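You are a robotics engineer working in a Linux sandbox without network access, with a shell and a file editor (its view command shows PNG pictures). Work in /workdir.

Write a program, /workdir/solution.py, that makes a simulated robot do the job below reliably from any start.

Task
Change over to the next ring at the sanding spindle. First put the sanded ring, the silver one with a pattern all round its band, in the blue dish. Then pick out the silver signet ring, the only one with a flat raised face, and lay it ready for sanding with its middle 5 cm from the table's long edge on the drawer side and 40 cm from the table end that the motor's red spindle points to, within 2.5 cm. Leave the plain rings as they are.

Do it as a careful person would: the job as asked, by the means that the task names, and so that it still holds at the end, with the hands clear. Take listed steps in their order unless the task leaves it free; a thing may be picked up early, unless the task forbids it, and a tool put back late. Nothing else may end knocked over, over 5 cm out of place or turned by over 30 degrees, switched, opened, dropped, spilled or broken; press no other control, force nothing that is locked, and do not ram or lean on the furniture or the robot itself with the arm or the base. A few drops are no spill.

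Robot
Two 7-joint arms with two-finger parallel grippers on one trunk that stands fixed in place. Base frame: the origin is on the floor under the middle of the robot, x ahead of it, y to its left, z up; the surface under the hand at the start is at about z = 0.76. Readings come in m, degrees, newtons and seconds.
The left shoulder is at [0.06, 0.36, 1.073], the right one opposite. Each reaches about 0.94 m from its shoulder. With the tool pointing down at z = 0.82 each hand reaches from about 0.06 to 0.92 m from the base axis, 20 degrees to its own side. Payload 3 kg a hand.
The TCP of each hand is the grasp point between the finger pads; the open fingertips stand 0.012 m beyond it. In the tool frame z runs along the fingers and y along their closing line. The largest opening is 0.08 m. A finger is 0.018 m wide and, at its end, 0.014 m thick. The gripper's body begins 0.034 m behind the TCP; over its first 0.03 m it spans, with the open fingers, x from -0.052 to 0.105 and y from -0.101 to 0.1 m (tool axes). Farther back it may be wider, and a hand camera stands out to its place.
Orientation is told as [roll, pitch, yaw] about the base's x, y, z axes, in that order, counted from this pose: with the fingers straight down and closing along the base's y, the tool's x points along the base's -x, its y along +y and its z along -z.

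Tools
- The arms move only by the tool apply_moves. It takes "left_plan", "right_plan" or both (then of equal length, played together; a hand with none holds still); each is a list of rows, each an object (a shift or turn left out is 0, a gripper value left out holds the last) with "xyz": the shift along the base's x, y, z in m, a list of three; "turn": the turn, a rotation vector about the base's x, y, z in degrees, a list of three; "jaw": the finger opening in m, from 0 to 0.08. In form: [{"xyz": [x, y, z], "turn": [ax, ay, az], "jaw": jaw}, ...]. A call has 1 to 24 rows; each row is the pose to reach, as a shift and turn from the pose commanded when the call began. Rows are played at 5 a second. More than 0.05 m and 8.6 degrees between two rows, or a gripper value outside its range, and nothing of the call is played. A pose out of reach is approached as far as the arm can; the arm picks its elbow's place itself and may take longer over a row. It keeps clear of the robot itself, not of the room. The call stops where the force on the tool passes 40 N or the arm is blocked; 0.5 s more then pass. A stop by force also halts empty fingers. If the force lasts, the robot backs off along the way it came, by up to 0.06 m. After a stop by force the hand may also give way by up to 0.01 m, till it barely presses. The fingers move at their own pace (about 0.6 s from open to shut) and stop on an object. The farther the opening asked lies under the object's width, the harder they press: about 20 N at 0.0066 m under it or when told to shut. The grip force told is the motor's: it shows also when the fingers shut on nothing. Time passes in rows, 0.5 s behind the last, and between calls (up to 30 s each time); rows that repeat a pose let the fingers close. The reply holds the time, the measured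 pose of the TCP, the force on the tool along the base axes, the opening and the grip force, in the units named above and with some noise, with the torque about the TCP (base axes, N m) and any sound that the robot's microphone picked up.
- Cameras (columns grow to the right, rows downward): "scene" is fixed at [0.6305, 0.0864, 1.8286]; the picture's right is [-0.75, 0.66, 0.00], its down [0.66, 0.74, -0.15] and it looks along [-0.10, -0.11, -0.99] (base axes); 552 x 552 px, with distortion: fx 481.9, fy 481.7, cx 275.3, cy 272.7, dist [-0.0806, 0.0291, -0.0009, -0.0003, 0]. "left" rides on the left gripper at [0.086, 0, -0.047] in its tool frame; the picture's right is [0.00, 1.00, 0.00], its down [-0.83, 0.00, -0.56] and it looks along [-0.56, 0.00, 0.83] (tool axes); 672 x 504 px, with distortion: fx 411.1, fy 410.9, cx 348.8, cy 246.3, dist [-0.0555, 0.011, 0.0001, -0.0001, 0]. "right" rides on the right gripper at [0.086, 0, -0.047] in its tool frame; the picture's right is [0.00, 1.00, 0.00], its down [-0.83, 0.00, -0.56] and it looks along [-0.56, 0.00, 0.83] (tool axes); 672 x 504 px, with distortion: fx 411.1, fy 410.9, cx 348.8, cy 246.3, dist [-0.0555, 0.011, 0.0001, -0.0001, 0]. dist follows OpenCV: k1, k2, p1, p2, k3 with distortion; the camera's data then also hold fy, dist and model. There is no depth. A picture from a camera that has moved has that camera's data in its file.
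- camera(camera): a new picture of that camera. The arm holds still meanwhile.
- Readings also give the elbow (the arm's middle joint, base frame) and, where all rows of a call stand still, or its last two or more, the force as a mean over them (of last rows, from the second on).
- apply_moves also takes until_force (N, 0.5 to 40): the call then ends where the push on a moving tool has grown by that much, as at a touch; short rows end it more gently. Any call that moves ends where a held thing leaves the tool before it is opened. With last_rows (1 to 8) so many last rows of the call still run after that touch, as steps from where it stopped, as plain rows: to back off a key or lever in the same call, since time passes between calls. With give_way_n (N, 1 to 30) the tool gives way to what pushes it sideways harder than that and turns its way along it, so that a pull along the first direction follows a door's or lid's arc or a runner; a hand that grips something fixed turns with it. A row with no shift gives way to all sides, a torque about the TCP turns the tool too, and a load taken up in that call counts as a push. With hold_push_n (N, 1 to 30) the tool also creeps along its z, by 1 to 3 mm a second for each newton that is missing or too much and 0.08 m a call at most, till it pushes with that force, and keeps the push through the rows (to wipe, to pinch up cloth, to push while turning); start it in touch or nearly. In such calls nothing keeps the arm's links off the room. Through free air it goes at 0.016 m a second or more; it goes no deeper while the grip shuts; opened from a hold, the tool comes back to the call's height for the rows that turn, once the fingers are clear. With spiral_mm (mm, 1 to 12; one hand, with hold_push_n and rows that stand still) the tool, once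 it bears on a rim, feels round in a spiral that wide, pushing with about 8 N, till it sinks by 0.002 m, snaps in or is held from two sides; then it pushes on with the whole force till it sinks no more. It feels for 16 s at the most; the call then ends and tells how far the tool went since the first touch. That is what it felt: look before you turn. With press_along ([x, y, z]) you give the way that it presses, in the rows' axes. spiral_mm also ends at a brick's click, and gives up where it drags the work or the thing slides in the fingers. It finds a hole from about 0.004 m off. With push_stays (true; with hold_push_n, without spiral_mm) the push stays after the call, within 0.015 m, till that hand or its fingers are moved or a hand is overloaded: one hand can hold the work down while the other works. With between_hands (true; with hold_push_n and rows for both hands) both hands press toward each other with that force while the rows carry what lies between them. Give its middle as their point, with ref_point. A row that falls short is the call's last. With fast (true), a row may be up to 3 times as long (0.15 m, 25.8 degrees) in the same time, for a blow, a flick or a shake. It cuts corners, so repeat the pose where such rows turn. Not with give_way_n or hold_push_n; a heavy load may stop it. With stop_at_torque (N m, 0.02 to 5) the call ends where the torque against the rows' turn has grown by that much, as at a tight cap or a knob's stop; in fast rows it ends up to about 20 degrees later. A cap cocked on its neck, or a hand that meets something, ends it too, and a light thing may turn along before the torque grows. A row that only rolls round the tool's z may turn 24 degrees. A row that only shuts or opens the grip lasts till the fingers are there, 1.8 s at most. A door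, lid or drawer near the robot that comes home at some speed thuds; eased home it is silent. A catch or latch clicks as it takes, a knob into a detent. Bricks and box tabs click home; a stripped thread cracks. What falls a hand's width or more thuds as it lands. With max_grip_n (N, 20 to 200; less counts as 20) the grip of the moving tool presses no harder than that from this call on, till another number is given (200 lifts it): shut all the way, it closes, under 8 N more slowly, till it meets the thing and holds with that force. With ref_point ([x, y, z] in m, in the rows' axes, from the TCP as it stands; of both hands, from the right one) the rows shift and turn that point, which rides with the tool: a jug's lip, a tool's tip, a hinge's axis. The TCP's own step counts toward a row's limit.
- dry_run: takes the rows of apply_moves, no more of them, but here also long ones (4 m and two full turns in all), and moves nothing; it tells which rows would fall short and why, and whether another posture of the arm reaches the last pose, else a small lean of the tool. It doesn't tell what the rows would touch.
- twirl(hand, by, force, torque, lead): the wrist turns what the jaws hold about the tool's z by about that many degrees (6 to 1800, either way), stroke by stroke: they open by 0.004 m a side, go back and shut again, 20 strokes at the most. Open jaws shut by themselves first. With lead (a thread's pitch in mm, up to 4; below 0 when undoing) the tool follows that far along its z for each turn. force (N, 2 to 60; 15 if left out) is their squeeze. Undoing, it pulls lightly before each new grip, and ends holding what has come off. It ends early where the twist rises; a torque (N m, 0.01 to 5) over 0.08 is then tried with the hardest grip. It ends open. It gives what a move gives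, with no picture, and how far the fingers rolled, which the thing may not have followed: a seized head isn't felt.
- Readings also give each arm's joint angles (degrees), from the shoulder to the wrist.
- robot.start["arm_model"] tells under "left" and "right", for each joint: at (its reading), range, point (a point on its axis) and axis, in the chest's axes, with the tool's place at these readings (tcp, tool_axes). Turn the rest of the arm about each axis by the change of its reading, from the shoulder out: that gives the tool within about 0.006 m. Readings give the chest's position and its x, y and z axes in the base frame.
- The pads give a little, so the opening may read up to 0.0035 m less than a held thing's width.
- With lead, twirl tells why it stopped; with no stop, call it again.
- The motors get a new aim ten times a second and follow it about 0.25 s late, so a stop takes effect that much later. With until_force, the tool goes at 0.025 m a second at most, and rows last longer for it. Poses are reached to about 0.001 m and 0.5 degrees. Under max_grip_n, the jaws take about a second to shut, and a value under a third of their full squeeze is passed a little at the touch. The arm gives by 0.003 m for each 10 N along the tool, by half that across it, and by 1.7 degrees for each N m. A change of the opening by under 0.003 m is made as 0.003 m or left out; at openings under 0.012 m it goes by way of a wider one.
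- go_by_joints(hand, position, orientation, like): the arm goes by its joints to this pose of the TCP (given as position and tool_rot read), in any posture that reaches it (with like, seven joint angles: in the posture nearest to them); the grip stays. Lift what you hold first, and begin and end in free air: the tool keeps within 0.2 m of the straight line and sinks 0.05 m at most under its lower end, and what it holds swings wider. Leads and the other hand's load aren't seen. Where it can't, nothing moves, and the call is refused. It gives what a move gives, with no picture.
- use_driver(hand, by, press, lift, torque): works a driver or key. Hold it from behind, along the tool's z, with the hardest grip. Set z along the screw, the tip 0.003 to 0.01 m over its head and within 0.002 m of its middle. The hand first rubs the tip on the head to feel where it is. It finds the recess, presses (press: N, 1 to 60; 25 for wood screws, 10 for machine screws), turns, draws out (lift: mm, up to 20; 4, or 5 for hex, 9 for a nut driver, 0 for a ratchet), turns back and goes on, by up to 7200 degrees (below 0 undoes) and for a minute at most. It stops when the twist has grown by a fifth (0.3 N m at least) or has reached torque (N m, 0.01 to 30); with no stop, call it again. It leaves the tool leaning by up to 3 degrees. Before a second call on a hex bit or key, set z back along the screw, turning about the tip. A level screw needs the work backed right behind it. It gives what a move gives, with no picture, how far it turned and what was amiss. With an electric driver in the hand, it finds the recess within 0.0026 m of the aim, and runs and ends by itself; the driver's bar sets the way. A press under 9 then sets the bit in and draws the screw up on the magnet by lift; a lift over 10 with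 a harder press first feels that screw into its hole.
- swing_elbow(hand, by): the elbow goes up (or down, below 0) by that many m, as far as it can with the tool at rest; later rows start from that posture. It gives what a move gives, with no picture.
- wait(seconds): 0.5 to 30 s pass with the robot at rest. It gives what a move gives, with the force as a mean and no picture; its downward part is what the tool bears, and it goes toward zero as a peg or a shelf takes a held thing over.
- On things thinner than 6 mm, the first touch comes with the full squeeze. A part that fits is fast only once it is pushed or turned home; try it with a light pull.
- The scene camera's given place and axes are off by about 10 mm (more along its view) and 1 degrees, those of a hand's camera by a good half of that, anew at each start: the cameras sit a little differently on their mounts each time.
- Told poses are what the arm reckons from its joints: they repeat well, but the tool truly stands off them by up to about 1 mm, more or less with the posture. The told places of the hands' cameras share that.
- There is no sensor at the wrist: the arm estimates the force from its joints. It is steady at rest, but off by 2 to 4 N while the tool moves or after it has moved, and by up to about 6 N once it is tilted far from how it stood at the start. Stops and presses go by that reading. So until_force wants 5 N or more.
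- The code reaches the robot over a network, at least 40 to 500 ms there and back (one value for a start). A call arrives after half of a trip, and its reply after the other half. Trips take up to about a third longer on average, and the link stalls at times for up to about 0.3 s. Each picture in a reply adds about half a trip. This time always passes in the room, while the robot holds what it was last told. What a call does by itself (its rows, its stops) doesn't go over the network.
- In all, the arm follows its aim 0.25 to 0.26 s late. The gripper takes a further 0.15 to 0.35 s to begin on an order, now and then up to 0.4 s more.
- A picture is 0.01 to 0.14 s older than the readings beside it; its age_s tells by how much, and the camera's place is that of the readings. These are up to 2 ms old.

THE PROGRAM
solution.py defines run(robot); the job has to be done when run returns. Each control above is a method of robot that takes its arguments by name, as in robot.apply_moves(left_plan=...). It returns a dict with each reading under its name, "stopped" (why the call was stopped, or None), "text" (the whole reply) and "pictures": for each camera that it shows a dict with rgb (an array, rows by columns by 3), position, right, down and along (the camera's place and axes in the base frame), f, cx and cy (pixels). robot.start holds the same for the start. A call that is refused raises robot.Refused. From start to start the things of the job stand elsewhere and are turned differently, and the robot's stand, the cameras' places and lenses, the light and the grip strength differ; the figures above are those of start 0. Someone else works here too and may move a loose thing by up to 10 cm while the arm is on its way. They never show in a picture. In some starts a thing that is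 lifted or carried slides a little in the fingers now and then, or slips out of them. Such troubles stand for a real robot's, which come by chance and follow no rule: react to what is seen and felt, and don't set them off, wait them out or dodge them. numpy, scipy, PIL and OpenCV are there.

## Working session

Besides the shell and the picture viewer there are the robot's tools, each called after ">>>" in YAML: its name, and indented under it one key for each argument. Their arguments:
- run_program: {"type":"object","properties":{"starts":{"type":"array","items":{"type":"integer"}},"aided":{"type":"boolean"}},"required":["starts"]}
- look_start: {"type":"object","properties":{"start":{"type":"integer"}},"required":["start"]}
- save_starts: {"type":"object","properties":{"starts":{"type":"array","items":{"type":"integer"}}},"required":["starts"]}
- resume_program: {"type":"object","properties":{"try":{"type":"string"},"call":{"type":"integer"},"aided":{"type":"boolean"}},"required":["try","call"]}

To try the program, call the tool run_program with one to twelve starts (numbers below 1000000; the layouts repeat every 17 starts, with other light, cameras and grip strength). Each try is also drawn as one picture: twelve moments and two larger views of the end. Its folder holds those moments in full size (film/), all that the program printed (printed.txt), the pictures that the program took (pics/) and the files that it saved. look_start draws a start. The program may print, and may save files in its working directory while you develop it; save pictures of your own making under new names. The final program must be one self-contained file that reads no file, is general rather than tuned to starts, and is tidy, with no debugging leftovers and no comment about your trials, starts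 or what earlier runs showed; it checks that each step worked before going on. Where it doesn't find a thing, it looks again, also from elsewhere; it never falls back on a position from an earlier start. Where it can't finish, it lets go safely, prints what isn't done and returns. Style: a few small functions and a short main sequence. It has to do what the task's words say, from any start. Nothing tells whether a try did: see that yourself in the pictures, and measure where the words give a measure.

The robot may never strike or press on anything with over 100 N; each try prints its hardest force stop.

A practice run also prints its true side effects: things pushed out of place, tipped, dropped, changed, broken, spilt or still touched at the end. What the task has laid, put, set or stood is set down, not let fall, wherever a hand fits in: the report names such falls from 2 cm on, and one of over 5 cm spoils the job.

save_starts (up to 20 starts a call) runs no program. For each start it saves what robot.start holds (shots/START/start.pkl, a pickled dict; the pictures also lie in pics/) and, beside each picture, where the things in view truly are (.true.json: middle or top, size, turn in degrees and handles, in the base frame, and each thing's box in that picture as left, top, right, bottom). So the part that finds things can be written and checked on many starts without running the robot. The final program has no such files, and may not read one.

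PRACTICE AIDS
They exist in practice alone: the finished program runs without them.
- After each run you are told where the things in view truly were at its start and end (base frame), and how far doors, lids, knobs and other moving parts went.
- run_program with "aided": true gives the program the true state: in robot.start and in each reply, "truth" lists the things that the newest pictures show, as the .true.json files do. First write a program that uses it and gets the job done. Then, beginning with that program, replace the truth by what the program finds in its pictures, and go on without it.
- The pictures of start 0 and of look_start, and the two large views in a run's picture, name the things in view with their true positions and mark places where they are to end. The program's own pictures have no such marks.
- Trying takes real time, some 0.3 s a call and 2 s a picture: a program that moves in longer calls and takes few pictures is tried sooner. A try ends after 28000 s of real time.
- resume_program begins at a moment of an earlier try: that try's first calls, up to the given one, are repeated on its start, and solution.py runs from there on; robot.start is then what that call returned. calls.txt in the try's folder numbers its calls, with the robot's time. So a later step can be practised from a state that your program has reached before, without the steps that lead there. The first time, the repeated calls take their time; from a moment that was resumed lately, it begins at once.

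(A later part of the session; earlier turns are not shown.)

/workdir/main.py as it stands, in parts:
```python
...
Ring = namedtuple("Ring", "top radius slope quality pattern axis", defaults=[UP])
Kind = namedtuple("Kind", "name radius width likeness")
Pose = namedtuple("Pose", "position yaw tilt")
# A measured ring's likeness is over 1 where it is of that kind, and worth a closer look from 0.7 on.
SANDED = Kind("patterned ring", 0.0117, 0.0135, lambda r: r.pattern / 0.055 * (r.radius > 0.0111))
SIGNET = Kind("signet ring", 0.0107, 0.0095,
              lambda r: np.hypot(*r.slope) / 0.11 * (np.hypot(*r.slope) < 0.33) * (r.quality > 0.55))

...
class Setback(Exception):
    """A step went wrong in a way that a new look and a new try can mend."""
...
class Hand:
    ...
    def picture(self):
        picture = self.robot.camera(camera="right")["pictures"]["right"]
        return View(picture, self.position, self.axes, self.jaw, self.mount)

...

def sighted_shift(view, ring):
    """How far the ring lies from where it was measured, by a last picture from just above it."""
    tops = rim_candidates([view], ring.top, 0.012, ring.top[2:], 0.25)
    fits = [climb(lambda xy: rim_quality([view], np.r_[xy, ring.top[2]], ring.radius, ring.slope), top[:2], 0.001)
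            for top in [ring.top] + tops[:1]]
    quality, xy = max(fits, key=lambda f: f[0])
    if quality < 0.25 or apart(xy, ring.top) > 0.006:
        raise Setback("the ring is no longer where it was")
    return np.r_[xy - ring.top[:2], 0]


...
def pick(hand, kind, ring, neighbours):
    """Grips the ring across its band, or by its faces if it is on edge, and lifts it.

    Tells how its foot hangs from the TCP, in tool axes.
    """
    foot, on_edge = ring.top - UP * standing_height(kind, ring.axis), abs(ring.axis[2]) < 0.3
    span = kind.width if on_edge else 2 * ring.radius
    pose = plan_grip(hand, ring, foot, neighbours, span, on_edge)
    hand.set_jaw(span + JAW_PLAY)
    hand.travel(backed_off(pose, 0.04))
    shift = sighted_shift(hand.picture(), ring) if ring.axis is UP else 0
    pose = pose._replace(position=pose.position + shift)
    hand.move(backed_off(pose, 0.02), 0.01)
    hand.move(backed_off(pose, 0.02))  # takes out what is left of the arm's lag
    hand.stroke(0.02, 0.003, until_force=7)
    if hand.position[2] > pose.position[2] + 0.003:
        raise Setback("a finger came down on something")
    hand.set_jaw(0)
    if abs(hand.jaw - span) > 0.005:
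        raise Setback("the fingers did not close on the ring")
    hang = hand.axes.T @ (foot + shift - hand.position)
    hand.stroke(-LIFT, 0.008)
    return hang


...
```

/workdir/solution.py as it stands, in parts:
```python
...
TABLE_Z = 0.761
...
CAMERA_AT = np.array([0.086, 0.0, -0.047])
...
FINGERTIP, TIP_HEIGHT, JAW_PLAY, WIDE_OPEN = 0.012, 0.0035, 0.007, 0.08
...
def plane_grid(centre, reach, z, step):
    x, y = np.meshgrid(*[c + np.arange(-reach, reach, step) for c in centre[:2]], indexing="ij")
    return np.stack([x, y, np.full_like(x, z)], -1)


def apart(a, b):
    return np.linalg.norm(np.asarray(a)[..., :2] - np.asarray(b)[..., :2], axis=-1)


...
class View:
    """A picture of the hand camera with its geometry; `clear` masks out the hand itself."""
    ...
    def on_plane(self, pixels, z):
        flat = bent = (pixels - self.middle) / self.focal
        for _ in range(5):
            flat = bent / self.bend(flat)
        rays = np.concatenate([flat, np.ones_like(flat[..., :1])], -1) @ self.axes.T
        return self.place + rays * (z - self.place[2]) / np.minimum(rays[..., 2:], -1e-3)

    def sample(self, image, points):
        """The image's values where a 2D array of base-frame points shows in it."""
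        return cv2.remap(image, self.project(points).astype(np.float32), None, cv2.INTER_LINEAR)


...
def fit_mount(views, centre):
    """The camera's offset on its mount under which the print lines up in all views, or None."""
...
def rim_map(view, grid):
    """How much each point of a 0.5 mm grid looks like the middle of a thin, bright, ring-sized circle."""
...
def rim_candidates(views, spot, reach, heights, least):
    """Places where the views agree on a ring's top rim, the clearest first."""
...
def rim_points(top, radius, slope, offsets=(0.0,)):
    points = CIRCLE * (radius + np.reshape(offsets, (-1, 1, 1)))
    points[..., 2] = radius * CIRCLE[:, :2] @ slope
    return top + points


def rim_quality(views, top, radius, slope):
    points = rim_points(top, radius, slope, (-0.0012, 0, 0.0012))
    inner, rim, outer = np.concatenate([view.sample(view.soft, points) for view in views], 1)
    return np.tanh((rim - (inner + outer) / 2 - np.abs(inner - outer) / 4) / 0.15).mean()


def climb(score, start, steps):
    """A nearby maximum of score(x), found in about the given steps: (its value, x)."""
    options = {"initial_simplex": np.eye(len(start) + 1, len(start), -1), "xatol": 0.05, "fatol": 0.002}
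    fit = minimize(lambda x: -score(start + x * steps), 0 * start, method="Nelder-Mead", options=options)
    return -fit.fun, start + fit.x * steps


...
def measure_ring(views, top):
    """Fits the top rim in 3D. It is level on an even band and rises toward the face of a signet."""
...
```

```bash
cd /workdir && cat > t_sight.py <<'EOF'
import sys, glob, json, os, pickle
import numpy as np
from PIL import Image
from solution import *
C = np.array([[0,1,0],[-0.827,0,-0.562],[-0.562,0,0.827]])
def load(f, jaw=0.08, mount=np.zeros(6)):
    p = json.load(open(f[:-4]+'.json')); p['rgb'] = np.asarray(Image.open(f).convert('RGB'))
    A = np.array([p[k] for k in ('right','down','along')]).T
    tool = A @ C
    return View(p, np.array(p['position']) - tool @ CAMERA_AT, tool, jaw, mount)
def cases(d):
    fs = sorted(glob.glob(d+'/pics/*_right.png'))[1:]
    V = [load(f) for f in fs]
    close = V[3:7]
    centre = V[4].on_plane(V[4].middle, TABLE_Z)
    mount = fit_mount(close, centre)
    if mount is None: return
    for i, v in enumerate(V):
        if v.tcp[2] < TABLE_Z + 0.062 and i > 10 and 0.05 < v.tcp[2]-TABLE_Z:
            ins = [load(f, 0.08, mount) for f in fs[i-6:i-3]]
            spot = ins[0].on_plane(ins[0].middle, TABLE_Z)
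            aim = v.tcp + v.tool[:,2]*0.048
            tops = rim_candidates(ins, spot, 0.10, TABLE_Z + np.arange(0.005, 0.034, 0.001), 0.3)
            if not tops: continue
            top = min(tops, key=lambda t: apart(t, aim))
            if apart(top, aim) > 0.008: continue
            ring = measure_ring(ins, top)
            yield fs[i], load(fs[i], 2*ring.radius+JAW_PLAY, mount), ring
if __name__ == '__main__':
    out = []
    for d in sorted(sum([glob.glob('runs/%s_*' % k) for k in ('012','019','020')], []))[int(sys.argv[1])::2]:
        for f, view, ring in cases(d):
            tops = rim_candidates([view], ring.top, 0.012, ring.top[2:], 0.25)
            fits = [climb(lambda xy: rim_quality([view], np.r_[xy, ring.top[2]], ring.radius, ring.slope), top[:2], 0.001) for top in [ring.top] + tops[:1]]
            q, xy = max(fits, key=lambda f: f[0])
            cs = view.tool[:,0]
            print(f[5:], 'sanded' if ring.radius>0.0111 else 'signet', 'q %.2f'%q, 'shift %.1f'%(1e3*apart(xy, ring.top)), 'yaw %.0f tilt %.0f'%((np.degrees(np.arctan2(-cs[1],-cs[0]))+100)%360-100, np.degrees(np.arcsin(cs[2]))), 'n', len(tops), flush=True)
            out.append((f, view, ring))
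    pickle.dump(out, open('/tmp/sight%s.pkl'%sys.argv[1],'wb'))
EOF
(OMP_NUM_THREADS=1 python3 t_sight.py 0 > /tmp/s0.txt 2>&1 &  OMP_NUM_THREADS=1 python3 t_sight.py 1 > /tmp/s1.txt 2>&1; wait); cat /tmp/s0.txt /tmp/s1.txt | sort -k2,2 -k4,4n
```

```text
020_start7010/pics/044_right.png sanded q 0.64 shift 0.2 yaw 116 tilt -14 n 1
012_start5004/pics/043_right.png sanded q 0.71 shift 0.2 yaw 120 tilt -14 n 1
012_start5005/pics/043_right.png sanded q 0.72 shift 0.9 yaw 116 tilt -14 n 1
020_start7011/pics/044_right.png sanded q 0.73 shift 1.1 yaw 116 tilt -14 n 1
019_start7002/pics/044_right.png sanded q 0.78 shift 0.2 yaw 148 tilt -14 n 1
020_start7013/pics/044_right.png sanded q 0.79 shift 0.3 yaw 72 tilt -14 n 1
012_start5001/pics/044_right.png sanded q 0.81 shift 0.2 yaw 80 tilt -7 n 1
012_start5007/pics/043_right.png sanded q 0.82 shift 0.4 yaw 92 tilt 0 n 2
020_start7012/pics/051_right.png sanded q 0.84 shift 0.2 yaw 84 tilt -7 n 2
012_start5006/pics/052_right.png sanded q 0.85 shift 0.8 yaw 80 tilt -7 n 1
019_start7004/pics/050_right.png sanded q 0.86 shift 0.2 yaw 80 tilt -14 n 1
019_start7007/pics/043_right.png sanded q 0.87 shift 0.2 yaw 72 tilt -14 n 1
020_start7014/pics/043_right.png sanded q 0.88 shift 1.3 yaw 80 tilt -7 n 1
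020_start7015/pics/043_right.png sanded q 0.88 shift 0.3 yaw 36 tilt -14 n 1
012_start5008/pics/045_right.png sanded q 0.89 shift 0.4 yaw 56 tilt -14 n 1
019_start7003/pics/043_right.png sanded q 0.91 shift 0.5 yaw 136 tilt -7 n 1
020_start7016/pics/045_right.png sanded q 0.93 shift 0.1 yaw 36 tilt -14 n 1
012_start5003/pics/044_right.png sanded q 0.94 shift 0.5 yaw 156 tilt -14 n 1
012_start5010/pics/044_right.png sanded q 0.95 shift 0.1 yaw 36 tilt -14 n 1
019_start7005/pics/043_right.png sanded q 0.95 shift 0.9 yaw 52 tilt -14 n 1
019_start7008/pics/045_right.png sanded q 0.95 shift 0.5 yaw 40 tilt -14 n 1
012_start5011/pics/043_right.png sanded q 0.96 shift 0.9 yaw 32 tilt -14 n 1
012_start5012/pics/043_right.png sanded q 0.96 shift 0.3 yaw 32 tilt -14 n 1
019_start7001/pics/043_right.png sanded q 0.96 shift 0.4 yaw 36 tilt -14 n 1
019_start7009/pics/045_right.png sanded q 0.96 shift 0.4 yaw 156 tilt -7 n 1
012_start5009/pics/045_right.png sanded q 0.97 shift 0.3 yaw 36 tilt -14 n 1
020_start7017/pics/044_right.png sanded q 0.97 shift 0.3 yaw 36 tilt -14 n 1
012_start5002/pics/043_right.png sanded q 0.98 shift 0.5 yaw 36 tilt -14 n 1
019_start7006/pics/045_right.png sanded q 0.99 shift 0.3 yaw 40 tilt -14 n 1
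020_start7015/pics/103_right.png signet q 0.20 shift 0.9 yaw 132 tilt -14 n 2
012_start5001/pics/094_right.png signet q 0.32 shift 0.7 yaw 136 tilt -14 n 1
019_start7009/pics/095_right.png signet q 0.32 shift 1.5 yaw 136 tilt -14 n 1
020_start7014/pics/093_right.png signet q 0.32 shift 1.4 yaw 136 tilt -14 n 2
012_start5011/pics/094_right.png signet q 0.35 shift 0.3 yaw 136 tilt -14 n 2
019_start7005/pics/093_right.png signet q 0.35 shift 0.7 yaw 132 tilt -7 n 1
012_start5006/pics/097_right.png signet q 0.36 shift 1.4 yaw 136 tilt -14 n 1
019_start7008/pics/096_right.png signet q 0.36 shift 1.0 yaw 104 tilt -14 n 1
020_start7017/pics/097_right.png signet q 0.36 shift 0.4 yaw 140 tilt -14 n 1
012_start5008/pics/094_right.png signet q 0.37 shift 0.1 yaw 104 tilt -14 n 1
019_start7002/pics/095_right.png signet q 0.37 shift 0.5 yaw 132 tilt -14 n 2
012_start5007/pics/092_right.png signet q 0.39 shift 0.3 yaw 132 tilt -14 n 2
020_start7016/pics/106_right.png signet q 0.39 shift 1.0 yaw 124 tilt -7 n 1
012_start5012/pics/093_right.png signet q 0.40 shift 0.6 yaw 108 tilt -14 n 0
020_start7013/pics/094_right.png signet q 0.40 shift 0.5 yaw 136 tilt -14 n 2
019_start7001/pics/094_right.png signet q 0.42 shift 0.6 yaw 136 tilt -14 n 2
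012_start5010/pics/095_right.png signet q 0.43 shift 1.2 yaw 136 tilt -14 n 2
019_start7006/pics/096_right.png signet q 0.43 shift 0.5 yaw 108 tilt -14 n 1
012_start5002/pics/100_right.png signet q 0.45 shift 1.4 yaw 132 tilt -14 n 2
012_start5009/pics/098_right.png signet q 0.49 shift 0.5 yaw 136 tilt -7 n 1
020_start7015/pics/123_right.png signet q 0.49 shift 0.5 yaw 56 tilt -0 n 1
019_start7007/pics/099_right.png signet q 0.51 shift 0.6 yaw 60 tilt -0 n 1
019_start7004/pics/099_right.png signet q 0.52 shift 0.9 yaw 136 tilt -7 n 1
020_start7011/pics/100_right.png signet q 0.52 shift 0.1 yaw 60 tilt 0 n 1
012_start5003/pics/094_right.png signet q 0.53 shift 1.1 yaw 136 tilt -7 n 1
019_start7003/pics/096_right.png signet q 0.55 shift 0.2 yaw 60 tilt -0 n 1
020_start7010/pics/096_right.png signet q 0.55 shift 0.2 yaw 136 tilt -7 n 1
012_start5004/pics/092_right.png signet q 0.56 shift 0.6 yaw 60 tilt 0 n 1
020_start7012/pics/100_right.png signet q 0.67 shift 0.1 yaw 52 tilt -0 n 1
012_start5005/pics/094_right.png signet q 0.84 shift 0.8 yaw -44 tilt -0 n 1
```

```bash
cd /workdir && cat > t_sight2.py <<'EOF'
import pickle, numpy as np
from solution import *
S = pickle.load(open('/tmp/sight0.pkl','rb')) + pickle.load(open('/tmp/sight1.pkl','rb'))
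rng = np.random.default_rng(0)
def ev(view, ring):
    tops = rim_candidates([view], ring.top, 0.012, ring.top[2:], 0.25)
    fits = [climb(lambda xy: rim_quality([view], np.r_[xy, ring.top[2]], ring.radius, ring.slope), top[:2], 0.001) for top in [ring.top] + tops[:1]]
    q, xy = max(fits, key=lambda f: f[0])
    g = plane_grid(xy, 0.02, ring.top[2], 0.0005)
    m = rim_map(view, g)[38:43,38:43].max()
    return q, apart(xy, ring.top), m, xy
T={'sanded':[], 'signet':[]}; N={'sanded':[], 'signet':[]}
for f, view, ring in S:
    k = 'sanded' if ring.radius>0.0111 else 'signet'
    q,s,m,true = ev(view, ring); T[k].append((q,m))
    for _ in range(14):
        a = rng.uniform(0, 6.283); o = rng.uniform(0.008, 0.04)*np.array([np.cos(a), np.sin(a), 0])
        r = ring._replace(top=ring.top+o)
        if view.sample(view.clear, rim_points(r.top, 0.013, (0,0))).mean() < 0.9: continue
        q,s,m,xy = ev(view, r)
        if s <= 0.006 and apart(xy,true) > 0.003: N[k].append((q,m,1e3*apart(xy,true)))
for k in T:
    t, n = np.array(T[k]), np.array(N[k])
    print(k, 'true q', np.round(np.percentile(t[:,0],[0,10,50]),2), 'm', np.round(np.percentile(t[:,1],[0,10,50]),2))
    print(k, len(n), 'null q', np.round(np.percentile(n[:,0],[50,90,95,99,100]),2), 'm', np.round(np.percentile(n[:,1],[50,90,95,99,100]),2))
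    for th in (0.12,0.15,0.18,0.25): print('  accept at', th, round((n[:,0]>=th).mean(),3))
    print(np.round(n[np.argsort(-n[:,0])[:14]],2).tolist())
EOF
python3 t_sight2.py
```

```text
sanded true q [0.64 0.73 0.89] m [0.48 0.55 0.6 ]
sanded 247 null q [0.01 0.1  0.16 0.21 0.31] m [0.1  0.17 0.21 0.31 0.33]
  accept at 0.12 0.077
  accept at 0.15 0.065
  accept at 0.18 0.036
  accept at 0.25 0.008
[[0.31, 0.26, 34.24], [0.28, 0.26, 34.71], [0.21, 0.25, 36.99], [0.21, 0.31, 32.96], [0.2, 0.1, 22.89], [0.2, 0.26, 26.05], [0.19, 0.25, 34.46], [0.19, 0.14, 34.52], [0.18, 0.14, 22.32], [0.17, 0.33, 24.85], [0.17, 0.33, 24.79], [0.16, 0.12, 26.63], [0.16, 0.21, 20.77], [0.16, 0.18, 30.47]]
signet true q [0.2  0.32 0.41] m [0.21 0.22 0.28]
signet 260 null q [-0.01  0.06  0.07  0.15  0.38] m [0.04 0.26 0.38 0.45 0.5 ]
  accept at 0.12 0.019
  accept at 0.15 0.012
  accept at 0.18 0.008
  accept at 0.25 0.008
[[0.38, 0.46, 32.44], [0.38, 0.46, 32.48], [0.17, 0.5, 39.53], [0.13, 0.16, 22.94], [0.13, 0.16, 22.95], [0.11, 0.26, 19.89], [0.11, 0.26, 19.89], [0.11, 0.26, 19.87], [0.1, 0.1, 21.19], [0.09, 0.42, 12.9], [0.08, 0.11, 24.37], [0.08, 0.11, 27.85], [0.07, 0.08, 29.94], [0.07, 0.14, 29.22]]
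```

```bash
cd /workdir && python3 - <<'EOF'
s = open('solution.py').read()
def rep(a, b):
    global s
    assert s.count(a) == 1, a
    s = s.replace(a, b)
rep('Kind = namedtuple("Kind", "name radius width likeness")', 'Kind = namedtuple("Kind", "name radius width faintest_rim likeness")')
rep('SANDED = Kind("patterned ring", 0.0117, 0.0135, lambda', 'SANDED = Kind("patterned ring", 0.0117, 0.0135, 0.25, lambda')
rep('SIGNET = Kind("signet ring", 0.0107, 0.0095,\n', 'SIGNET = Kind("signet ring", 0.0107, 0.0095, 0.13,\n')
rep('def sighted_shift(view, ring):', 'def sighted_shift(view, kind, ring):')
rep('    if quality < 0.25 or apart(xy, ring.top) > 0.006:\n        raise Setback("the ring is no longer where it was")',
    '    if quality < kind.faintest_rim or apart(xy, ring.top) > 0.006:\n        raise Setback("the ring does not show where it was")')
rep('sighted_shift(hand.picture(), ring)', 'sighted_shift(hand.picture(), kind, ring)')
open('solution.py', 'w').write(s)
EOF
diff final_v2.py solution.py; cp solution.py final_v3.py; cp solution.py main.py; python3 -c "import solution"; awk 'length>120' solution.py; md5sum solution.py
```

```text
31c31
< Kind = namedtuple("Kind", "name radius width likeness")
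---
> Kind = namedtuple("Kind", "name radius width faintest_rim likeness")
35,36c35,36
< SANDED = Kind("patterned ring", 0.0117, 0.0135, lambda r: r.pattern / 0.055 * (r.radius > 0.0111))
< SIGNET = Kind("signet ring", 0.0107, 0.0095,
---
> SANDED = Kind("patterned ring", 0.0117, 0.0135, 0.25, lambda r: r.pattern / 0.055 * (r.radius > 0.0111))
> SIGNET = Kind("signet ring", 0.0107, 0.0095, 0.13,
587c587
< def sighted_shift(view, ring):
---
> def sighted_shift(view, kind, ring):
593,594c593,594
<     if quality < 0.25 or apart(xy, ring.top) > 0.006:
<         raise Setback("the ring is no longer where it was")
---
>     if quality < kind.faintest_rim or apart(xy, ring.top) > 0.006:
>         raise Setback("the ring does not show where it was")
618c618
<     shift = sighted_shift(hand.picture(), ring) if ring.axis is UP else 0
---
>     shift = sighted_shift(hand.picture(), kind, ring) if ring.axis is UP else 0
8bcadef26d00560eb4643a283ddc7fd9  solution.py
```

>>> run_program:
  starts: [7015,9001,9002,9003,9004,9005,9006,9007,9008,9009,9010,9011]

```text
start 7015: the program ran to its end; ended at 156 s after 99 calls; force stops 0; side effects: none; picture: runs/021_start7015/film.png
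truly, at the start (base frame, m): large patterned polished silver ring middle [0.42, 0.15, 0.767], turned -90.0 degrees; dish for sanded rings middle [0.669, -0.235, 0.769], turned -124.0 degrees; mid-size cast silver signet ring middle [0.647, -0.051, 0.769], turned -140.0 degrees; newspaper before the tray top [0.34, 0.15, 0.762], turned -90.0 degrees; kitchen scale middle [0.44, -0.21, 0.769], turned -94.0 degrees; kitchen scale tare button middle [0.35, -0.259, 0.779], slid to -0.0 (shut 0.0, open 0.002); sanding spindle middle [0.411, 0.318, 0.845], turned to 0.0 degrees (shut 0.0, open 360.0); red polishing mop middle [0.585, 0.144, 0.769], turned -90.0 degrees; large wide plain cast silver ring middle [0.652, -0.083, 0.769], turned -73.0 degrees; upper newspaper sheet middle [0.49, 0.218, 0.761], its own corners [[0.293, 0.386, 0.761], [0.302, 0.041, 0.765], [0.687, 0.05, 0.764], [0.678, 0.395, 0.766]], 100% lying open; dust tray middle [0.479, 0.279, 0.783], turned -87.0 degrees; lower newspaper sheet middle [0.492, 0.24, 0.76], its own corners [[0.295, 0.391, 0.76], [0.319, 0.062, 0.76], [0.688, 0.089, 0.761], [0.664, 0.419, 0.761]], 100% lying open; small narrow plain cast silver ring middle [0.453, 0.146, 0.765], turned -90.0 degrees; paint brush middle [0.415, -0.045, 0.768], turned 6.0 degrees; casting dish middle [0.665, -0.05, 0.769], turned -86.0 degrees; mid-size wide plain cast silver ring middle [0.432, 0.087, 0.765], turned -90.0 degrees
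truly, at the end (base frame, m): large patterned polished silver ring middle [0.67, -0.233, 0.771], turned -120.0 degrees; dish for sanded rings middle [0.669, -0.235, 0.769], turned -124.0 degrees; mid-size cast silver signet ring middle [0.352, 0.095, 0.765], turned 131.0 degrees; newspaper before the tray top [0.34, 0.15, 0.762], turned -90.0 degrees; mid-size wide plain polished silver ring middle [0.405, 0.109, 0.772], turned -167.0 degrees; mid-size wide plain polished silver ring middle [0.406, 0.096, 0.766], turned 147.0 degrees; mid-size wide plain cast silver ring middle [0.432, 0.087, 0.765], turned -90.0 degrees; small narrow plain cast silver ring middle [0.453, 0.146, 0.765], turned -90.0 degrees; paint brush middle [0.415, -0.045, 0.768], turned 6.0 degrees; small narrow plain cast silver ring middle [0.352, 0.242, 0.764], turned -90.0 degrees; brown wire scrap middle [0.493, 0.159, 0.762], turned -90.0 degrees; upper newspaper sheet middle [0.49, 0.218, 0.761], its own corners [[0.293, 0.385, 0.761], [0.302, 0.041, 0.765], [0.687, 0.05, 0.764], [0.678, 0.395, 0.766]], 100% lying open; sanding spindle middle [0.411, 0.318, 0.845], turned to 0.0 degrees (shut 0.0, open 360.0); lower newspaper sheet middle [0.492, 0.24, 0.76], its own corners [[0.295, 0.391, 0.76], [0.319, 0.062, 0.76], [0.688, 0.089, 0.761], [0.664, 0.419, 0.761]], 100% lying open; wire scrap middle [0.4, 0.299, 0.765], turned -90.0 degrees; dust tray middle [0.479, 0.279, 0.783], turned -87.0 degrees
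truly, parts that move: kitchen scale tare button slides from 0 (shut) to 2 (open) mm: -0 at the start, -0 to -0 on the way, -0 at the end; sanding spindle turns from 0 (shut) to 360 (open) degrees: 0 at the start, 0 to 0 on the way, 0 at the end
Done.

start 9001: the program ran to its end; ended at 221 s after 123 calls; force stops 0; side effects: none; picture: runs/021_start9001/film.png
truly, at the start (base frame, m): large patterned polished silver ring middle [0.385, 0.2, 0.767], turned 44.0 degrees; dish for sanded rings middle [0.7, -0.185, 0.769], turned -169.0 degrees; mid-size cast silver signet ring middle [0.647, -0.001, 0.769], turned -140.0 degrees; newspaper before the tray top [0.34, 0.2, 0.762], turned -90.0 degrees; sanding spindle middle [0.411, 0.368, 0.845], turned to 0.0 degrees (shut 0.0, open 360.0); dust tray middle [0.479, 0.329, 0.783], turned -87.0 degrees; kitchen scale middle [0.44, -0.16, 0.769], turned -94.0 degrees; lower newspaper sheet middle [0.492, 0.29, 0.76], its own corners [[0.295, 0.441, 0.76], [0.32, 0.112, 0.76], [0.688, 0.139, 0.761], [0.664, 0.468, 0.761]], 100% lying open; upper newspaper sheet middle [0.49, 0.268, 0.761], its own corners [[0.293, 0.435, 0.761], [0.302, 0.091, 0.765], [0.687, 0.1, 0.764], [0.678, 0.445, 0.766]], 100% lying open; brown wire scrap middle [0.395, 0.307, 0.765], turned -90.0 degrees; wire scrap middle [0.455, 0.378, 0.765], turned -90.0 degrees; wire scrap middle [0.4, 0.349, 0.765], turned -90.0 degrees; small narrow plain cast silver ring middle [0.453, 0.196, 0.765], turned -90.0 degrees; brown wire scrap middle [0.493, 0.209, 0.762], turned -90.0 degrees; wire scrap middle [0.396, 0.372, 0.765], turned -90.0 degrees; small narrow plain cast silver ring middle [0.352, 0.292, 0.764],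 turned -90.0 degrees
truly, at the end (base frame, m): large patterned polished silver ring middle [0.697, -0.186, 0.771], turned -24.0 degrees; dish for sanded rings middle [0.7, -0.185, 0.769], turned -169.0 degrees; mid-size cast silver signet ring middle [0.348, 0.139, 0.765], turned -153.0 degrees; newspaper before the tray top [0.34, 0.2, 0.762], turned -90.0 degrees; mid-size wide plain polished silver ring middle [0.405, 0.159, 0.772], turned -167.0 degrees; mid-size wide plain polished silver ring middle [0.406, 0.147, 0.766], turned 147.0 degrees; mid-size wide plain cast silver ring middle [0.432, 0.137, 0.765], turned -90.0 degrees; small narrow plain cast silver ring middle [0.453, 0.196, 0.765], turned -90.0 degrees; paint brush middle [0.415, 0.005, 0.768], turned 6.0 degrees; small narrow plain cast silver ring middle [0.352, 0.292, 0.764], turned -90.0 degrees; brown wire scrap middle [0.493, 0.209, 0.762], turned -90.0 degrees; brown wire scrap middle [0.395, 0.307, 0.765], turned -90.0 degrees; upper newspaper sheet middle [0.49, 0.268, 0.761], its own corners [[0.293, 0.435, 0.761], [0.302, 0.091, 0.766], [0.687, 0.1, 0.764], [0.678, 0.445, 0.766]], 100% lying open; sanding spindle middle [0.411, 0.368, 0.845], turned to 0.0 degrees (shut 0.0, open 360.0); lower newspaper sheet middle [0.492, 0.29, 0.76], its own corners [[0.295, 0.441, 0.76], [0.32, 0.112, 0.76], [0.688, 0.139, 0.761], [0.664, 0.468, 0.761]], 100% lying open; wire scrap middle [0.4, 0.349, 0.765], turned -90.0 degrees
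truly, parts that move: sanding spindle turns from 0 (shut) to 360 (open) degrees: 0 at the start, 0 to 0 on the way, 0 at the end; kitchen scale tare button slides from 0 (shut) to 2 (open) mm: -0 at the start, -0 to -0 on the way, -0 at the end
Done.

start 9002: the program ran to its end; ended at 185 s after 105 calls; force stops 0; side effects: none; picture: runs/021_start9002/film.png
truly, at the start (base frame, m): large patterned polished silver ring middle [0.607, 0.074, 0.767], turned -42.0 degrees; dish for sanded rings middle [0.817, -0.283, 0.769], turned -40.0 degrees; mid-size cast silver signet ring middle [0.747, -0.101, 0.769], turned -140.0 degrees; newspaper before the tray top [0.44, 0.1, 0.762], turned -90.0 degrees; sanding spindle middle [0.511, 0.268, 0.845], turned to 0.0 degrees (shut 0.0, open 360.0); dust tray middle [0.579, 0.229, 0.783], turned -87.0 degrees; wire scrap middle [0.555, 0.278, 0.765], turned -90.0 degrees; brown wire scrap middle [0.495, 0.207, 0.765], turned -90.0 degrees; wire scrap middle [0.5, 0.249, 0.765], turned -90.0 degrees; lower newspaper sheet middle [0.592, 0.19, 0.76], its own corners [[0.395, 0.341, 0.76], [0.419, 0.012, 0.76], [0.788, 0.039, 0.761], [0.764, 0.369, 0.761]], 100% lying open; upper newspaper sheet middle [0.59, 0.168, 0.761], its own corners [[0.393, 0.335, 0.761], [0.402, -0.009, 0.765], [0.787, 0.0, 0.764], [0.778, 0.345, 0.766]], 100% lying open; wire scrap middle [0.496, 0.272, 0.765], turned -90.0 degrees; wire scrap middle [0.498, 0.285, 0.765], turned -90.0 degrees; small narrow plain cast silver ring middle [0.452, 0.192, 0.764], turned -90.0 degrees; small narrow plain cast silver ring middle [0.553, 0.096, 0.765], turned -90.0 degrees; brown wire scrap middle [0.593, 0.109, 0.762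], turned -90.0 degrees
truly, at the end (base frame, m): large patterned polished silver ring middle [0.82, -0.284, 0.771], turned -116.0 degrees; dish for sanded rings middle [0.817, -0.283, 0.769], turned -40.0 degrees; mid-size cast silver signet ring middle [0.451, 0.039, 0.765], turned -151.0 degrees; newspaper before the tray top [0.44, 0.1, 0.762], turned -90.0 degrees; mid-size wide plain polished silver ring middle [0.505, 0.059, 0.772], turned -167.0 degrees; mid-size wide plain polished silver ring middle [0.506, 0.047, 0.766], turned 147.0 degrees; mid-size wide plain cast silver ring middle [0.532, 0.037, 0.765], turned -90.0 degrees; small narrow plain cast silver ring middle [0.553, 0.096, 0.765], turned -90.0 degrees; paint brush middle [0.515, -0.095, 0.768], turned 6.0 degrees; small narrow plain cast silver ring middle [0.452, 0.192, 0.764], turned -90.0 degrees; brown wire scrap middle [0.593, 0.109, 0.762], turned -90.0 degrees; brown wire scrap middle [0.495, 0.207, 0.765], turned -90.0 degrees; upper newspaper sheet middle [0.59, 0.168, 0.761], its own corners [[0.393, 0.335, 0.761], [0.402, -0.009, 0.766], [0.787, 0.0, 0.764], [0.778, 0.345, 0.766]], 100% lying open; sanding spindle middle [0.511, 0.268, 0.845], turned to 0.0 degrees (shut 0.0, open 360.0); lower newspaper sheet middle [0.592, 0.19, 0.76], its own corners [[0.395, 0.341, 0.76], [0.419, 0.012, 0.76], [0.788, 0.039, 0.761], [0.764, 0.369, 0.761]], 100% lying open; wire scrap middle [0.5, 0.249, 0.765], turned -90.0 degrees
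truly, parts that move: sanding spindle turns from 0 (shut) to 360 (open) degrees: 0 at the start, 0 to 0 on the way, 0 at the end; pliers handle turns from 0 (shut) to 35 (open) degrees: 0 at the start, 0 to 0 on the way, 0 at the end; kitchen scale tare button slides from 0 (shut) to 2 (open) mm: -0 at the start, -0 to -0 on the way, -0 at the end
Done.

start 9003: the program ran to its end; ended at 149 s after 100 calls; force stops 0; side effects: none; picture: runs/021_start9003/film.png
truly, at the start (base frame, m): large patterned polished silver ring middle [0.51, 0.129, 0.767], turned -117.0 degrees; dish for sanded rings middle [0.707, -0.257, 0.769], turned 98.0 degrees; mid-size cast silver signet ring middle [0.647, -0.051, 0.769], turned -140.0 degrees; newspaper before the tray top [0.34, 0.15, 0.762], turned -90.0 degrees; kitchen scale middle [0.44, -0.21, 0.769], turned -94.0 degrees; kitchen scale tare button middle [0.35, -0.259, 0.779], slid to -0.0 (shut 0.0, open 0.002); sanding spindle middle [0.411, 0.318, 0.845], turned to 0.0 degrees (shut 0.0, open 360.0); dust tray middle [0.479, 0.279, 0.783], turned -87.0 degrees; red polishing mop middle [0.585, 0.144, 0.769], turned -90.0 degrees; lower newspaper sheet middle [0.492, 0.24, 0.76], its own corners [[0.295, 0.391, 0.76], [0.32, 0.062, 0.76], [0.688, 0.089, 0.761], [0.664, 0.418, 0.761]], 100% lying open; upper newspaper sheet middle [0.49, 0.218, 0.761], its own corners [[0.293, 0.385, 0.761], [0.302, 0.041, 0.765], [0.687, 0.05, 0.764], [0.678, 0.395, 0.766]], 100% lying open; paint brush middle [0.415, -0.045, 0.768], turned 6.0 degrees; small narrow plain cast silver ring middle [0.453, 0.146, 0.765], turned -90.0 degrees; large wide plain cast silver ring middle [0.652, -0.083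, 0.769], turned -73.0 degrees; casting dish middle [0.665, -0.05, 0.769], turned -86.0 degrees; mid-size wide plain polished silver ring middle [0.405, 0.109, 0.772], turned -167.0 degrees
truly, at the end (base frame, m): large patterned polished silver ring middle [0.708, -0.256, 0.771], turned 170.0 degrees; dish for sanded rings middle [0.707, -0.257, 0.769], turned 98.0 degrees; mid-size cast silver signet ring middle [0.35, 0.09, 0.765], turned 128.0 degrees; newspaper before the tray top [0.34, 0.15, 0.762], turned -90.0 degrees; mid-size wide plain polished silver ring middle [0.405, 0.109, 0.772], turned -167.0 degrees; mid-size wide plain polished silver ring middle [0.406, 0.097, 0.766], turned 147.0 degrees; mid-size wide plain cast silver ring middle [0.432, 0.087, 0.765], turned -90.0 degrees; paint brush middle [0.415, -0.045, 0.768], turned 6.0 degrees; small narrow plain cast silver ring middle [0.453, 0.146, 0.765], turned -90.0 degrees; small narrow plain cast silver ring middle [0.352, 0.242, 0.764], turned -90.0 degrees; brown wire scrap middle [0.493, 0.159, 0.762], turned -90.0 degrees; upper newspaper sheet middle [0.49, 0.218, 0.761], its own corners [[0.293, 0.385, 0.761], [0.302, 0.041, 0.765], [0.687, 0.05, 0.764], [0.678, 0.395, 0.766]], 100% lying open; sanding spindle middle [0.411, 0.318, 0.845], turned to 0.0 degrees (shut 0.0, open 360.0); lower newspaper sheet middle [0.492, 0.24, 0.76], its own corners [[0.295, 0.391, 0.76], [0.32, 0.062, 0.76], [0.688, 0.089, 0.761], [0.664, 0.418, 0.761]], 100% lying open; dust tray middle [0.479, 0.279, 0.783], turned -87.0 degrees; red polishing mop middle [0.585, 0.144, 0.769], turned -90.0 degrees
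truly, parts that move: kitchen scale tare button slides from 0 (shut) to 2 (open) mm: -0 at the start, -0 to -0 on the way, -0 at the end; sanding spindle turns from 0 (shut) to 360 (open) degrees: 0 at the start, 0 to 0 on the way, 0 at the end
Done.

start 9004: the program ran to its end; ended at 198 s after 98 calls; force stops 0; side effects: none; picture: runs/021_start9004/film.png
truly, at the start (base frame, m): large patterned polished silver ring middle [0.42, 0.15, 0.767], turned -90.0 degrees; dish for sanded rings middle [0.669, -0.235, 0.769], turned -124.0 degrees; mid-size cast silver signet ring middle [0.647, -0.051, 0.769], turned -140.0 degrees; newspaper before the tray top [0.34, 0.15, 0.762], turned -90.0 degrees; sanding spindle middle [0.411, 0.318, 0.845], turned to 0.0 degrees (shut 0.0, open 360.0); dust tray middle [0.479, 0.279, 0.783], turned -87.0 degrees; lower newspaper sheet middle [0.492, 0.24, 0.76], its own corners [[0.295, 0.391, 0.76], [0.319, 0.062, 0.76], [0.688, 0.089, 0.761], [0.664, 0.419, 0.761]], 100% lying open; red polishing mop middle [0.585, 0.144, 0.769], turned -90.0 degrees; upper newspaper sheet middle [0.49, 0.218, 0.761], its own corners [[0.293, 0.386, 0.761], [0.302, 0.041, 0.765], [0.687, 0.05, 0.764], [0.678, 0.395, 0.766]], 100% lying open; small narrow plain cast silver ring middle [0.453, 0.146, 0.765], turned -90.0 degrees; mid-size wide plain polished silver ring middle [0.405, 0.107, 0.772], turned -168.0 degrees; small narrow plain cast silver ring middle [0.352, 0.242, 0.764], turned -90.0 degrees; mid-size wide plain cast silver ring middle [0.432, 0.087, 0.765], turned -90.0 degrees; kitchen scale middle [0.44, -0.21, 0.769], turned -94.0 degrees; mid-size wide plain polished silver ring middle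 [0.406, 0.094, 0.766], turned 148.0 degrees; kitchen scale tare button middle [0.35, -0.259, 0.779], slid to -0.0 (shut 0.0, open 0.002)
truly, at the end (base frame, m): large patterned polished silver ring middle [0.671, -0.236, 0.771], turned -114.0 degrees; dish for sanded rings middle [0.669, -0.235, 0.769], turned -124.0 degrees; mid-size cast silver signet ring middle [0.352, 0.09, 0.765], turned 83.0 degrees; newspaper before the tray top [0.34, 0.15, 0.762], turned -90.0 degrees; mid-size wide plain polished silver ring middle [0.405, 0.108, 0.772], turned -166.0 degrees; mid-size wide plain polished silver ring middle [0.407, 0.095, 0.766], turned 147.0 degrees; mid-size wide plain cast silver ring middle [0.432, 0.087, 0.765], turned -90.0 degrees; small narrow plain cast silver ring middle [0.453, 0.146, 0.765], turned -90.0 degrees; paint brush middle [0.415, -0.045, 0.768], turned 6.0 degrees; small narrow plain cast silver ring middle [0.352, 0.242, 0.764], turned -90.0 degrees; brown wire scrap middle [0.493, 0.159, 0.762], turned -90.0 degrees; upper newspaper sheet middle [0.49, 0.218, 0.761], its own corners [[0.293, 0.385, 0.761], [0.302, 0.041, 0.765], [0.687, 0.05, 0.764], [0.678, 0.395, 0.766]], 100% lying open; sanding spindle middle [0.411, 0.318, 0.845], turned to 0.0 degrees (shut 0.0, open 360.0); lower newspaper sheet middle [0.492, 0.24, 0.76], its own corners [[0.295, 0.391, 0.76], [0.319, 0.062, 0.76], [0.688, 0.089, 0.761], [0.664, 0.419, 0.761]], 100% lying open; dust tray middle [0.479, 0.28, 0.783], turned -87.0 degrees; red polishing mop middle [0.585, 0.144, 0.769], turned -90.0 degrees
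truly, parts that move: sanding spindle turns from 0 (shut) to 360 (open) degrees: 0 at the start, 0 to 0 on the way, 0 at the end; kitchen scale tare button slides from 0 (shut) to 2 (open) mm: -0 at the start, -0 to -0 on the way, -0 at the end
Done.

start 9005: the program ran to its end; ended at 147 s after 101 calls; force stops 0; side effects: none; picture: runs/021_start9005/film.png
truly, at the start (base frame, m): large patterned polished silver ring middle [0.52, 0.2, 0.767], turned -90.0 degrees; dish for sanded rings middle [0.813, -0.182, 0.769], turned 74.0 degrees; mid-size cast silver signet ring middle [0.747, -0.001, 0.769], turned -140.0 degrees; newspaper before the tray top [0.44, 0.2, 0.762], turned -90.0 degrees; sanding spindle middle [0.511, 0.368, 0.845], turned to 0.0 degrees (shut 0.0, open 360.0); brown wire scrap middle [0.495, 0.307, 0.765], turned -90.0 degrees; wire scrap middle [0.5, 0.348, 0.765], turned -90.0 degrees; dust tray middle [0.579, 0.329, 0.783], turned -87.0 degrees; small narrow plain cast silver ring middle [0.452, 0.292, 0.764], turned -90.0 degrees; wire scrap middle [0.498, 0.385, 0.765], turned -90.0 degrees; wire scrap middle [0.555, 0.378, 0.765], turned -90.0 degrees; lower newspaper sheet middle [0.592, 0.29, 0.76], its own corners [[0.395, 0.441, 0.76], [0.42, 0.112, 0.76], [0.788, 0.139, 0.761], [0.764, 0.468, 0.761]], 100% lying open; upper newspaper sheet middle [0.59, 0.268, 0.761], its own corners [[0.393, 0.435, 0.761], [0.402, 0.091, 0.765], [0.787, 0.1, 0.764], [0.778, 0.445, 0.766]], 100% lying open; small narrow plain cast silver ring middle [0.553, 0.196, 0.765], turned -90.0 degrees; brown wire scrap middle [0.593, 0.209, 0.762], turned -90.0 degrees; mid-size wide plain polished silver ring middle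 [0.505, 0.157, 0.772], turned -168.0 degrees
truly, at the end (base frame, m): large patterned polished silver ring middle [0.814, -0.181, 0.771], turned -114.0 degrees; dish for sanded rings middle [0.813, -0.182, 0.769], turned 74.0 degrees; mid-size cast silver signet ring middle [0.449, 0.14, 0.765], turned -178.0 degrees; newspaper before the tray top [0.44, 0.2, 0.762], turned -90.0 degrees; mid-size wide plain polished silver ring middle [0.505, 0.158, 0.772], turned -166.0 degrees; mid-size wide plain polished silver ring middle [0.506, 0.146, 0.766], turned 147.0 degrees; mid-size wide plain cast silver ring middle [0.532, 0.137, 0.765], turned -90.0 degrees; small narrow plain cast silver ring middle [0.553, 0.196, 0.765], turned -90.0 degrees; paint brush middle [0.515, 0.005, 0.768], turned 6.0 degrees; small narrow plain cast silver ring middle [0.452, 0.292, 0.764], turned -90.0 degrees; brown wire scrap middle [0.593, 0.209, 0.762], turned -90.0 degrees; brown wire scrap middle [0.495, 0.307, 0.765], turned -90.0 degrees; upper newspaper sheet middle [0.59, 0.268, 0.761], its own corners [[0.393, 0.435, 0.761], [0.402, 0.091, 0.766], [0.787, 0.1, 0.764], [0.778, 0.445, 0.766]], 100% lying open; sanding spindle middle [0.511, 0.368, 0.845], turned to 0.0 degrees (shut 0.0, open 360.0); lower newspaper sheet middle [0.592, 0.29, 0.76], its own corners [[0.395, 0.441, 0.76], [0.419, 0.112, 0.76], [0.788, 0.139, 0.761], [0.764, 0.468, 0.761]], 100% lying open; wire scrap middle [0.5, 0.349, 0.765], turned -90.0 degrees
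truly, parts that move: sanding spindle turns from 0 (shut) to 360 (open) degrees: 0 at the start, 0 to 0 on the way, 0 at the end; kitchen scale tare button slides from 0 (shut) to 2 (open) mm: -0 at the start, -0 to -0 on the way, -0 at the end
Done.

start 9006: the program ran to its end; ended at 142 s after 99 calls; force stops 0; side effects: none; picture: runs/021_start9006/film.png
truly, at the start (base frame, m): large patterned polished silver ring middle [0.42, 0.2, 0.767], turned -90.0 degrees; dish for sanded rings middle [0.721, -0.165, 0.769], turned 16.0 degrees; mid-size cast silver signet ring middle [0.647, -0.001, 0.769], turned -140.0 degrees; newspaper before the tray top [0.34, 0.2, 0.762], turned -90.0 degrees; sanding spindle middle [0.411, 0.368, 0.845], turned to 0.0 degrees (shut 0.0, open 360.0); dust tray middle [0.479, 0.329, 0.783], turned -87.0 degrees; wire scrap middle [0.455, 0.378, 0.765], turned -90.0 degrees; lower newspaper sheet middle [0.492, 0.29, 0.76], its own corners [[0.295, 0.441, 0.76], [0.32, 0.112, 0.76], [0.688, 0.139, 0.761], [0.664, 0.468, 0.761]], 100% lying open; upper newspaper sheet middle [0.49, 0.268, 0.761], its own corners [[0.293, 0.435, 0.761], [0.302, 0.091, 0.765], [0.687, 0.1, 0.764], [0.678, 0.445, 0.766]], 100% lying open; red polishing mop middle [0.585, 0.194, 0.769], turned -90.0 degrees; brown wire scrap middle [0.493, 0.209, 0.762], turned -90.0 degrees; small narrow plain cast silver ring middle [0.453, 0.196, 0.765], turned -90.0 degrees; small narrow plain cast silver ring middle [0.352, 0.292, 0.764], turned -90.0 degrees; large wide plain cast silver ring middle [0.652, -0.033, 0.769], turned -73.0 degrees; mid-size wide plain polished silver ring middle [0.405, 0.157, 0.772], turned -168.0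 degrees; mid-size wide plain cast silver ring middle [0.432, 0.137, 0.765], turned -90.0 degrees
truly, at the end (base frame, m): large patterned polished silver ring middle [0.723, -0.163, 0.771], turned -113.0 degrees; dish for sanded rings middle [0.721, -0.165, 0.769], turned 16.0 degrees; mid-size cast silver signet ring middle [0.353, 0.142, 0.765], turned 127.0 degrees; newspaper before the tray top [0.34, 0.2, 0.762], turned -90.0 degrees; mid-size wide plain polished silver ring middle [0.405, 0.159, 0.772], turned -166.0 degrees; mid-size wide plain polished silver ring middle [0.406, 0.146, 0.766], turned 147.0 degrees; mid-size wide plain cast silver ring middle [0.432, 0.137, 0.765], turned -90.0 degrees; paint brush middle [0.415, 0.005, 0.768], turned 6.0 degrees; small narrow plain cast silver ring middle [0.453, 0.196, 0.765], turned -90.0 degrees; small narrow plain cast silver ring middle [0.352, 0.292, 0.764], turned -90.0 degrees; brown wire scrap middle [0.493, 0.209, 0.762], turned -90.0 degrees; upper newspaper sheet middle [0.49, 0.268, 0.761], its own corners [[0.293, 0.435, 0.761], [0.302, 0.091, 0.765], [0.687, 0.1, 0.764], [0.678, 0.445, 0.766]], 100% lying open; sanding spindle middle [0.411, 0.368, 0.845], turned to 0.0 degrees (shut 0.0, open 360.0); lower newspaper sheet middle [0.492, 0.29, 0.76], its own corners [[0.295, 0.441, 0.76], [0.32, 0.112, 0.76], [0.688, 0.139, 0.761], [0.664, 0.468, 0.761]], 100% lying open; wire scrap middle [0.4, 0.349, 0.765], turned -90.0 degrees; dust tray middle [0.479, 0.329, 0.783], turned -87.0 degrees
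truly, parts that move: sanding spindle turns from 0 (shut) to 360 (open) degrees: 0 at the start, 0 to 0 on the way, 0 at the end; kitchen scale tare button slides from 0 (shut) to 2 (open) mm: -0 at the start, -0 to -0 on the way, -0 at the end
Done.

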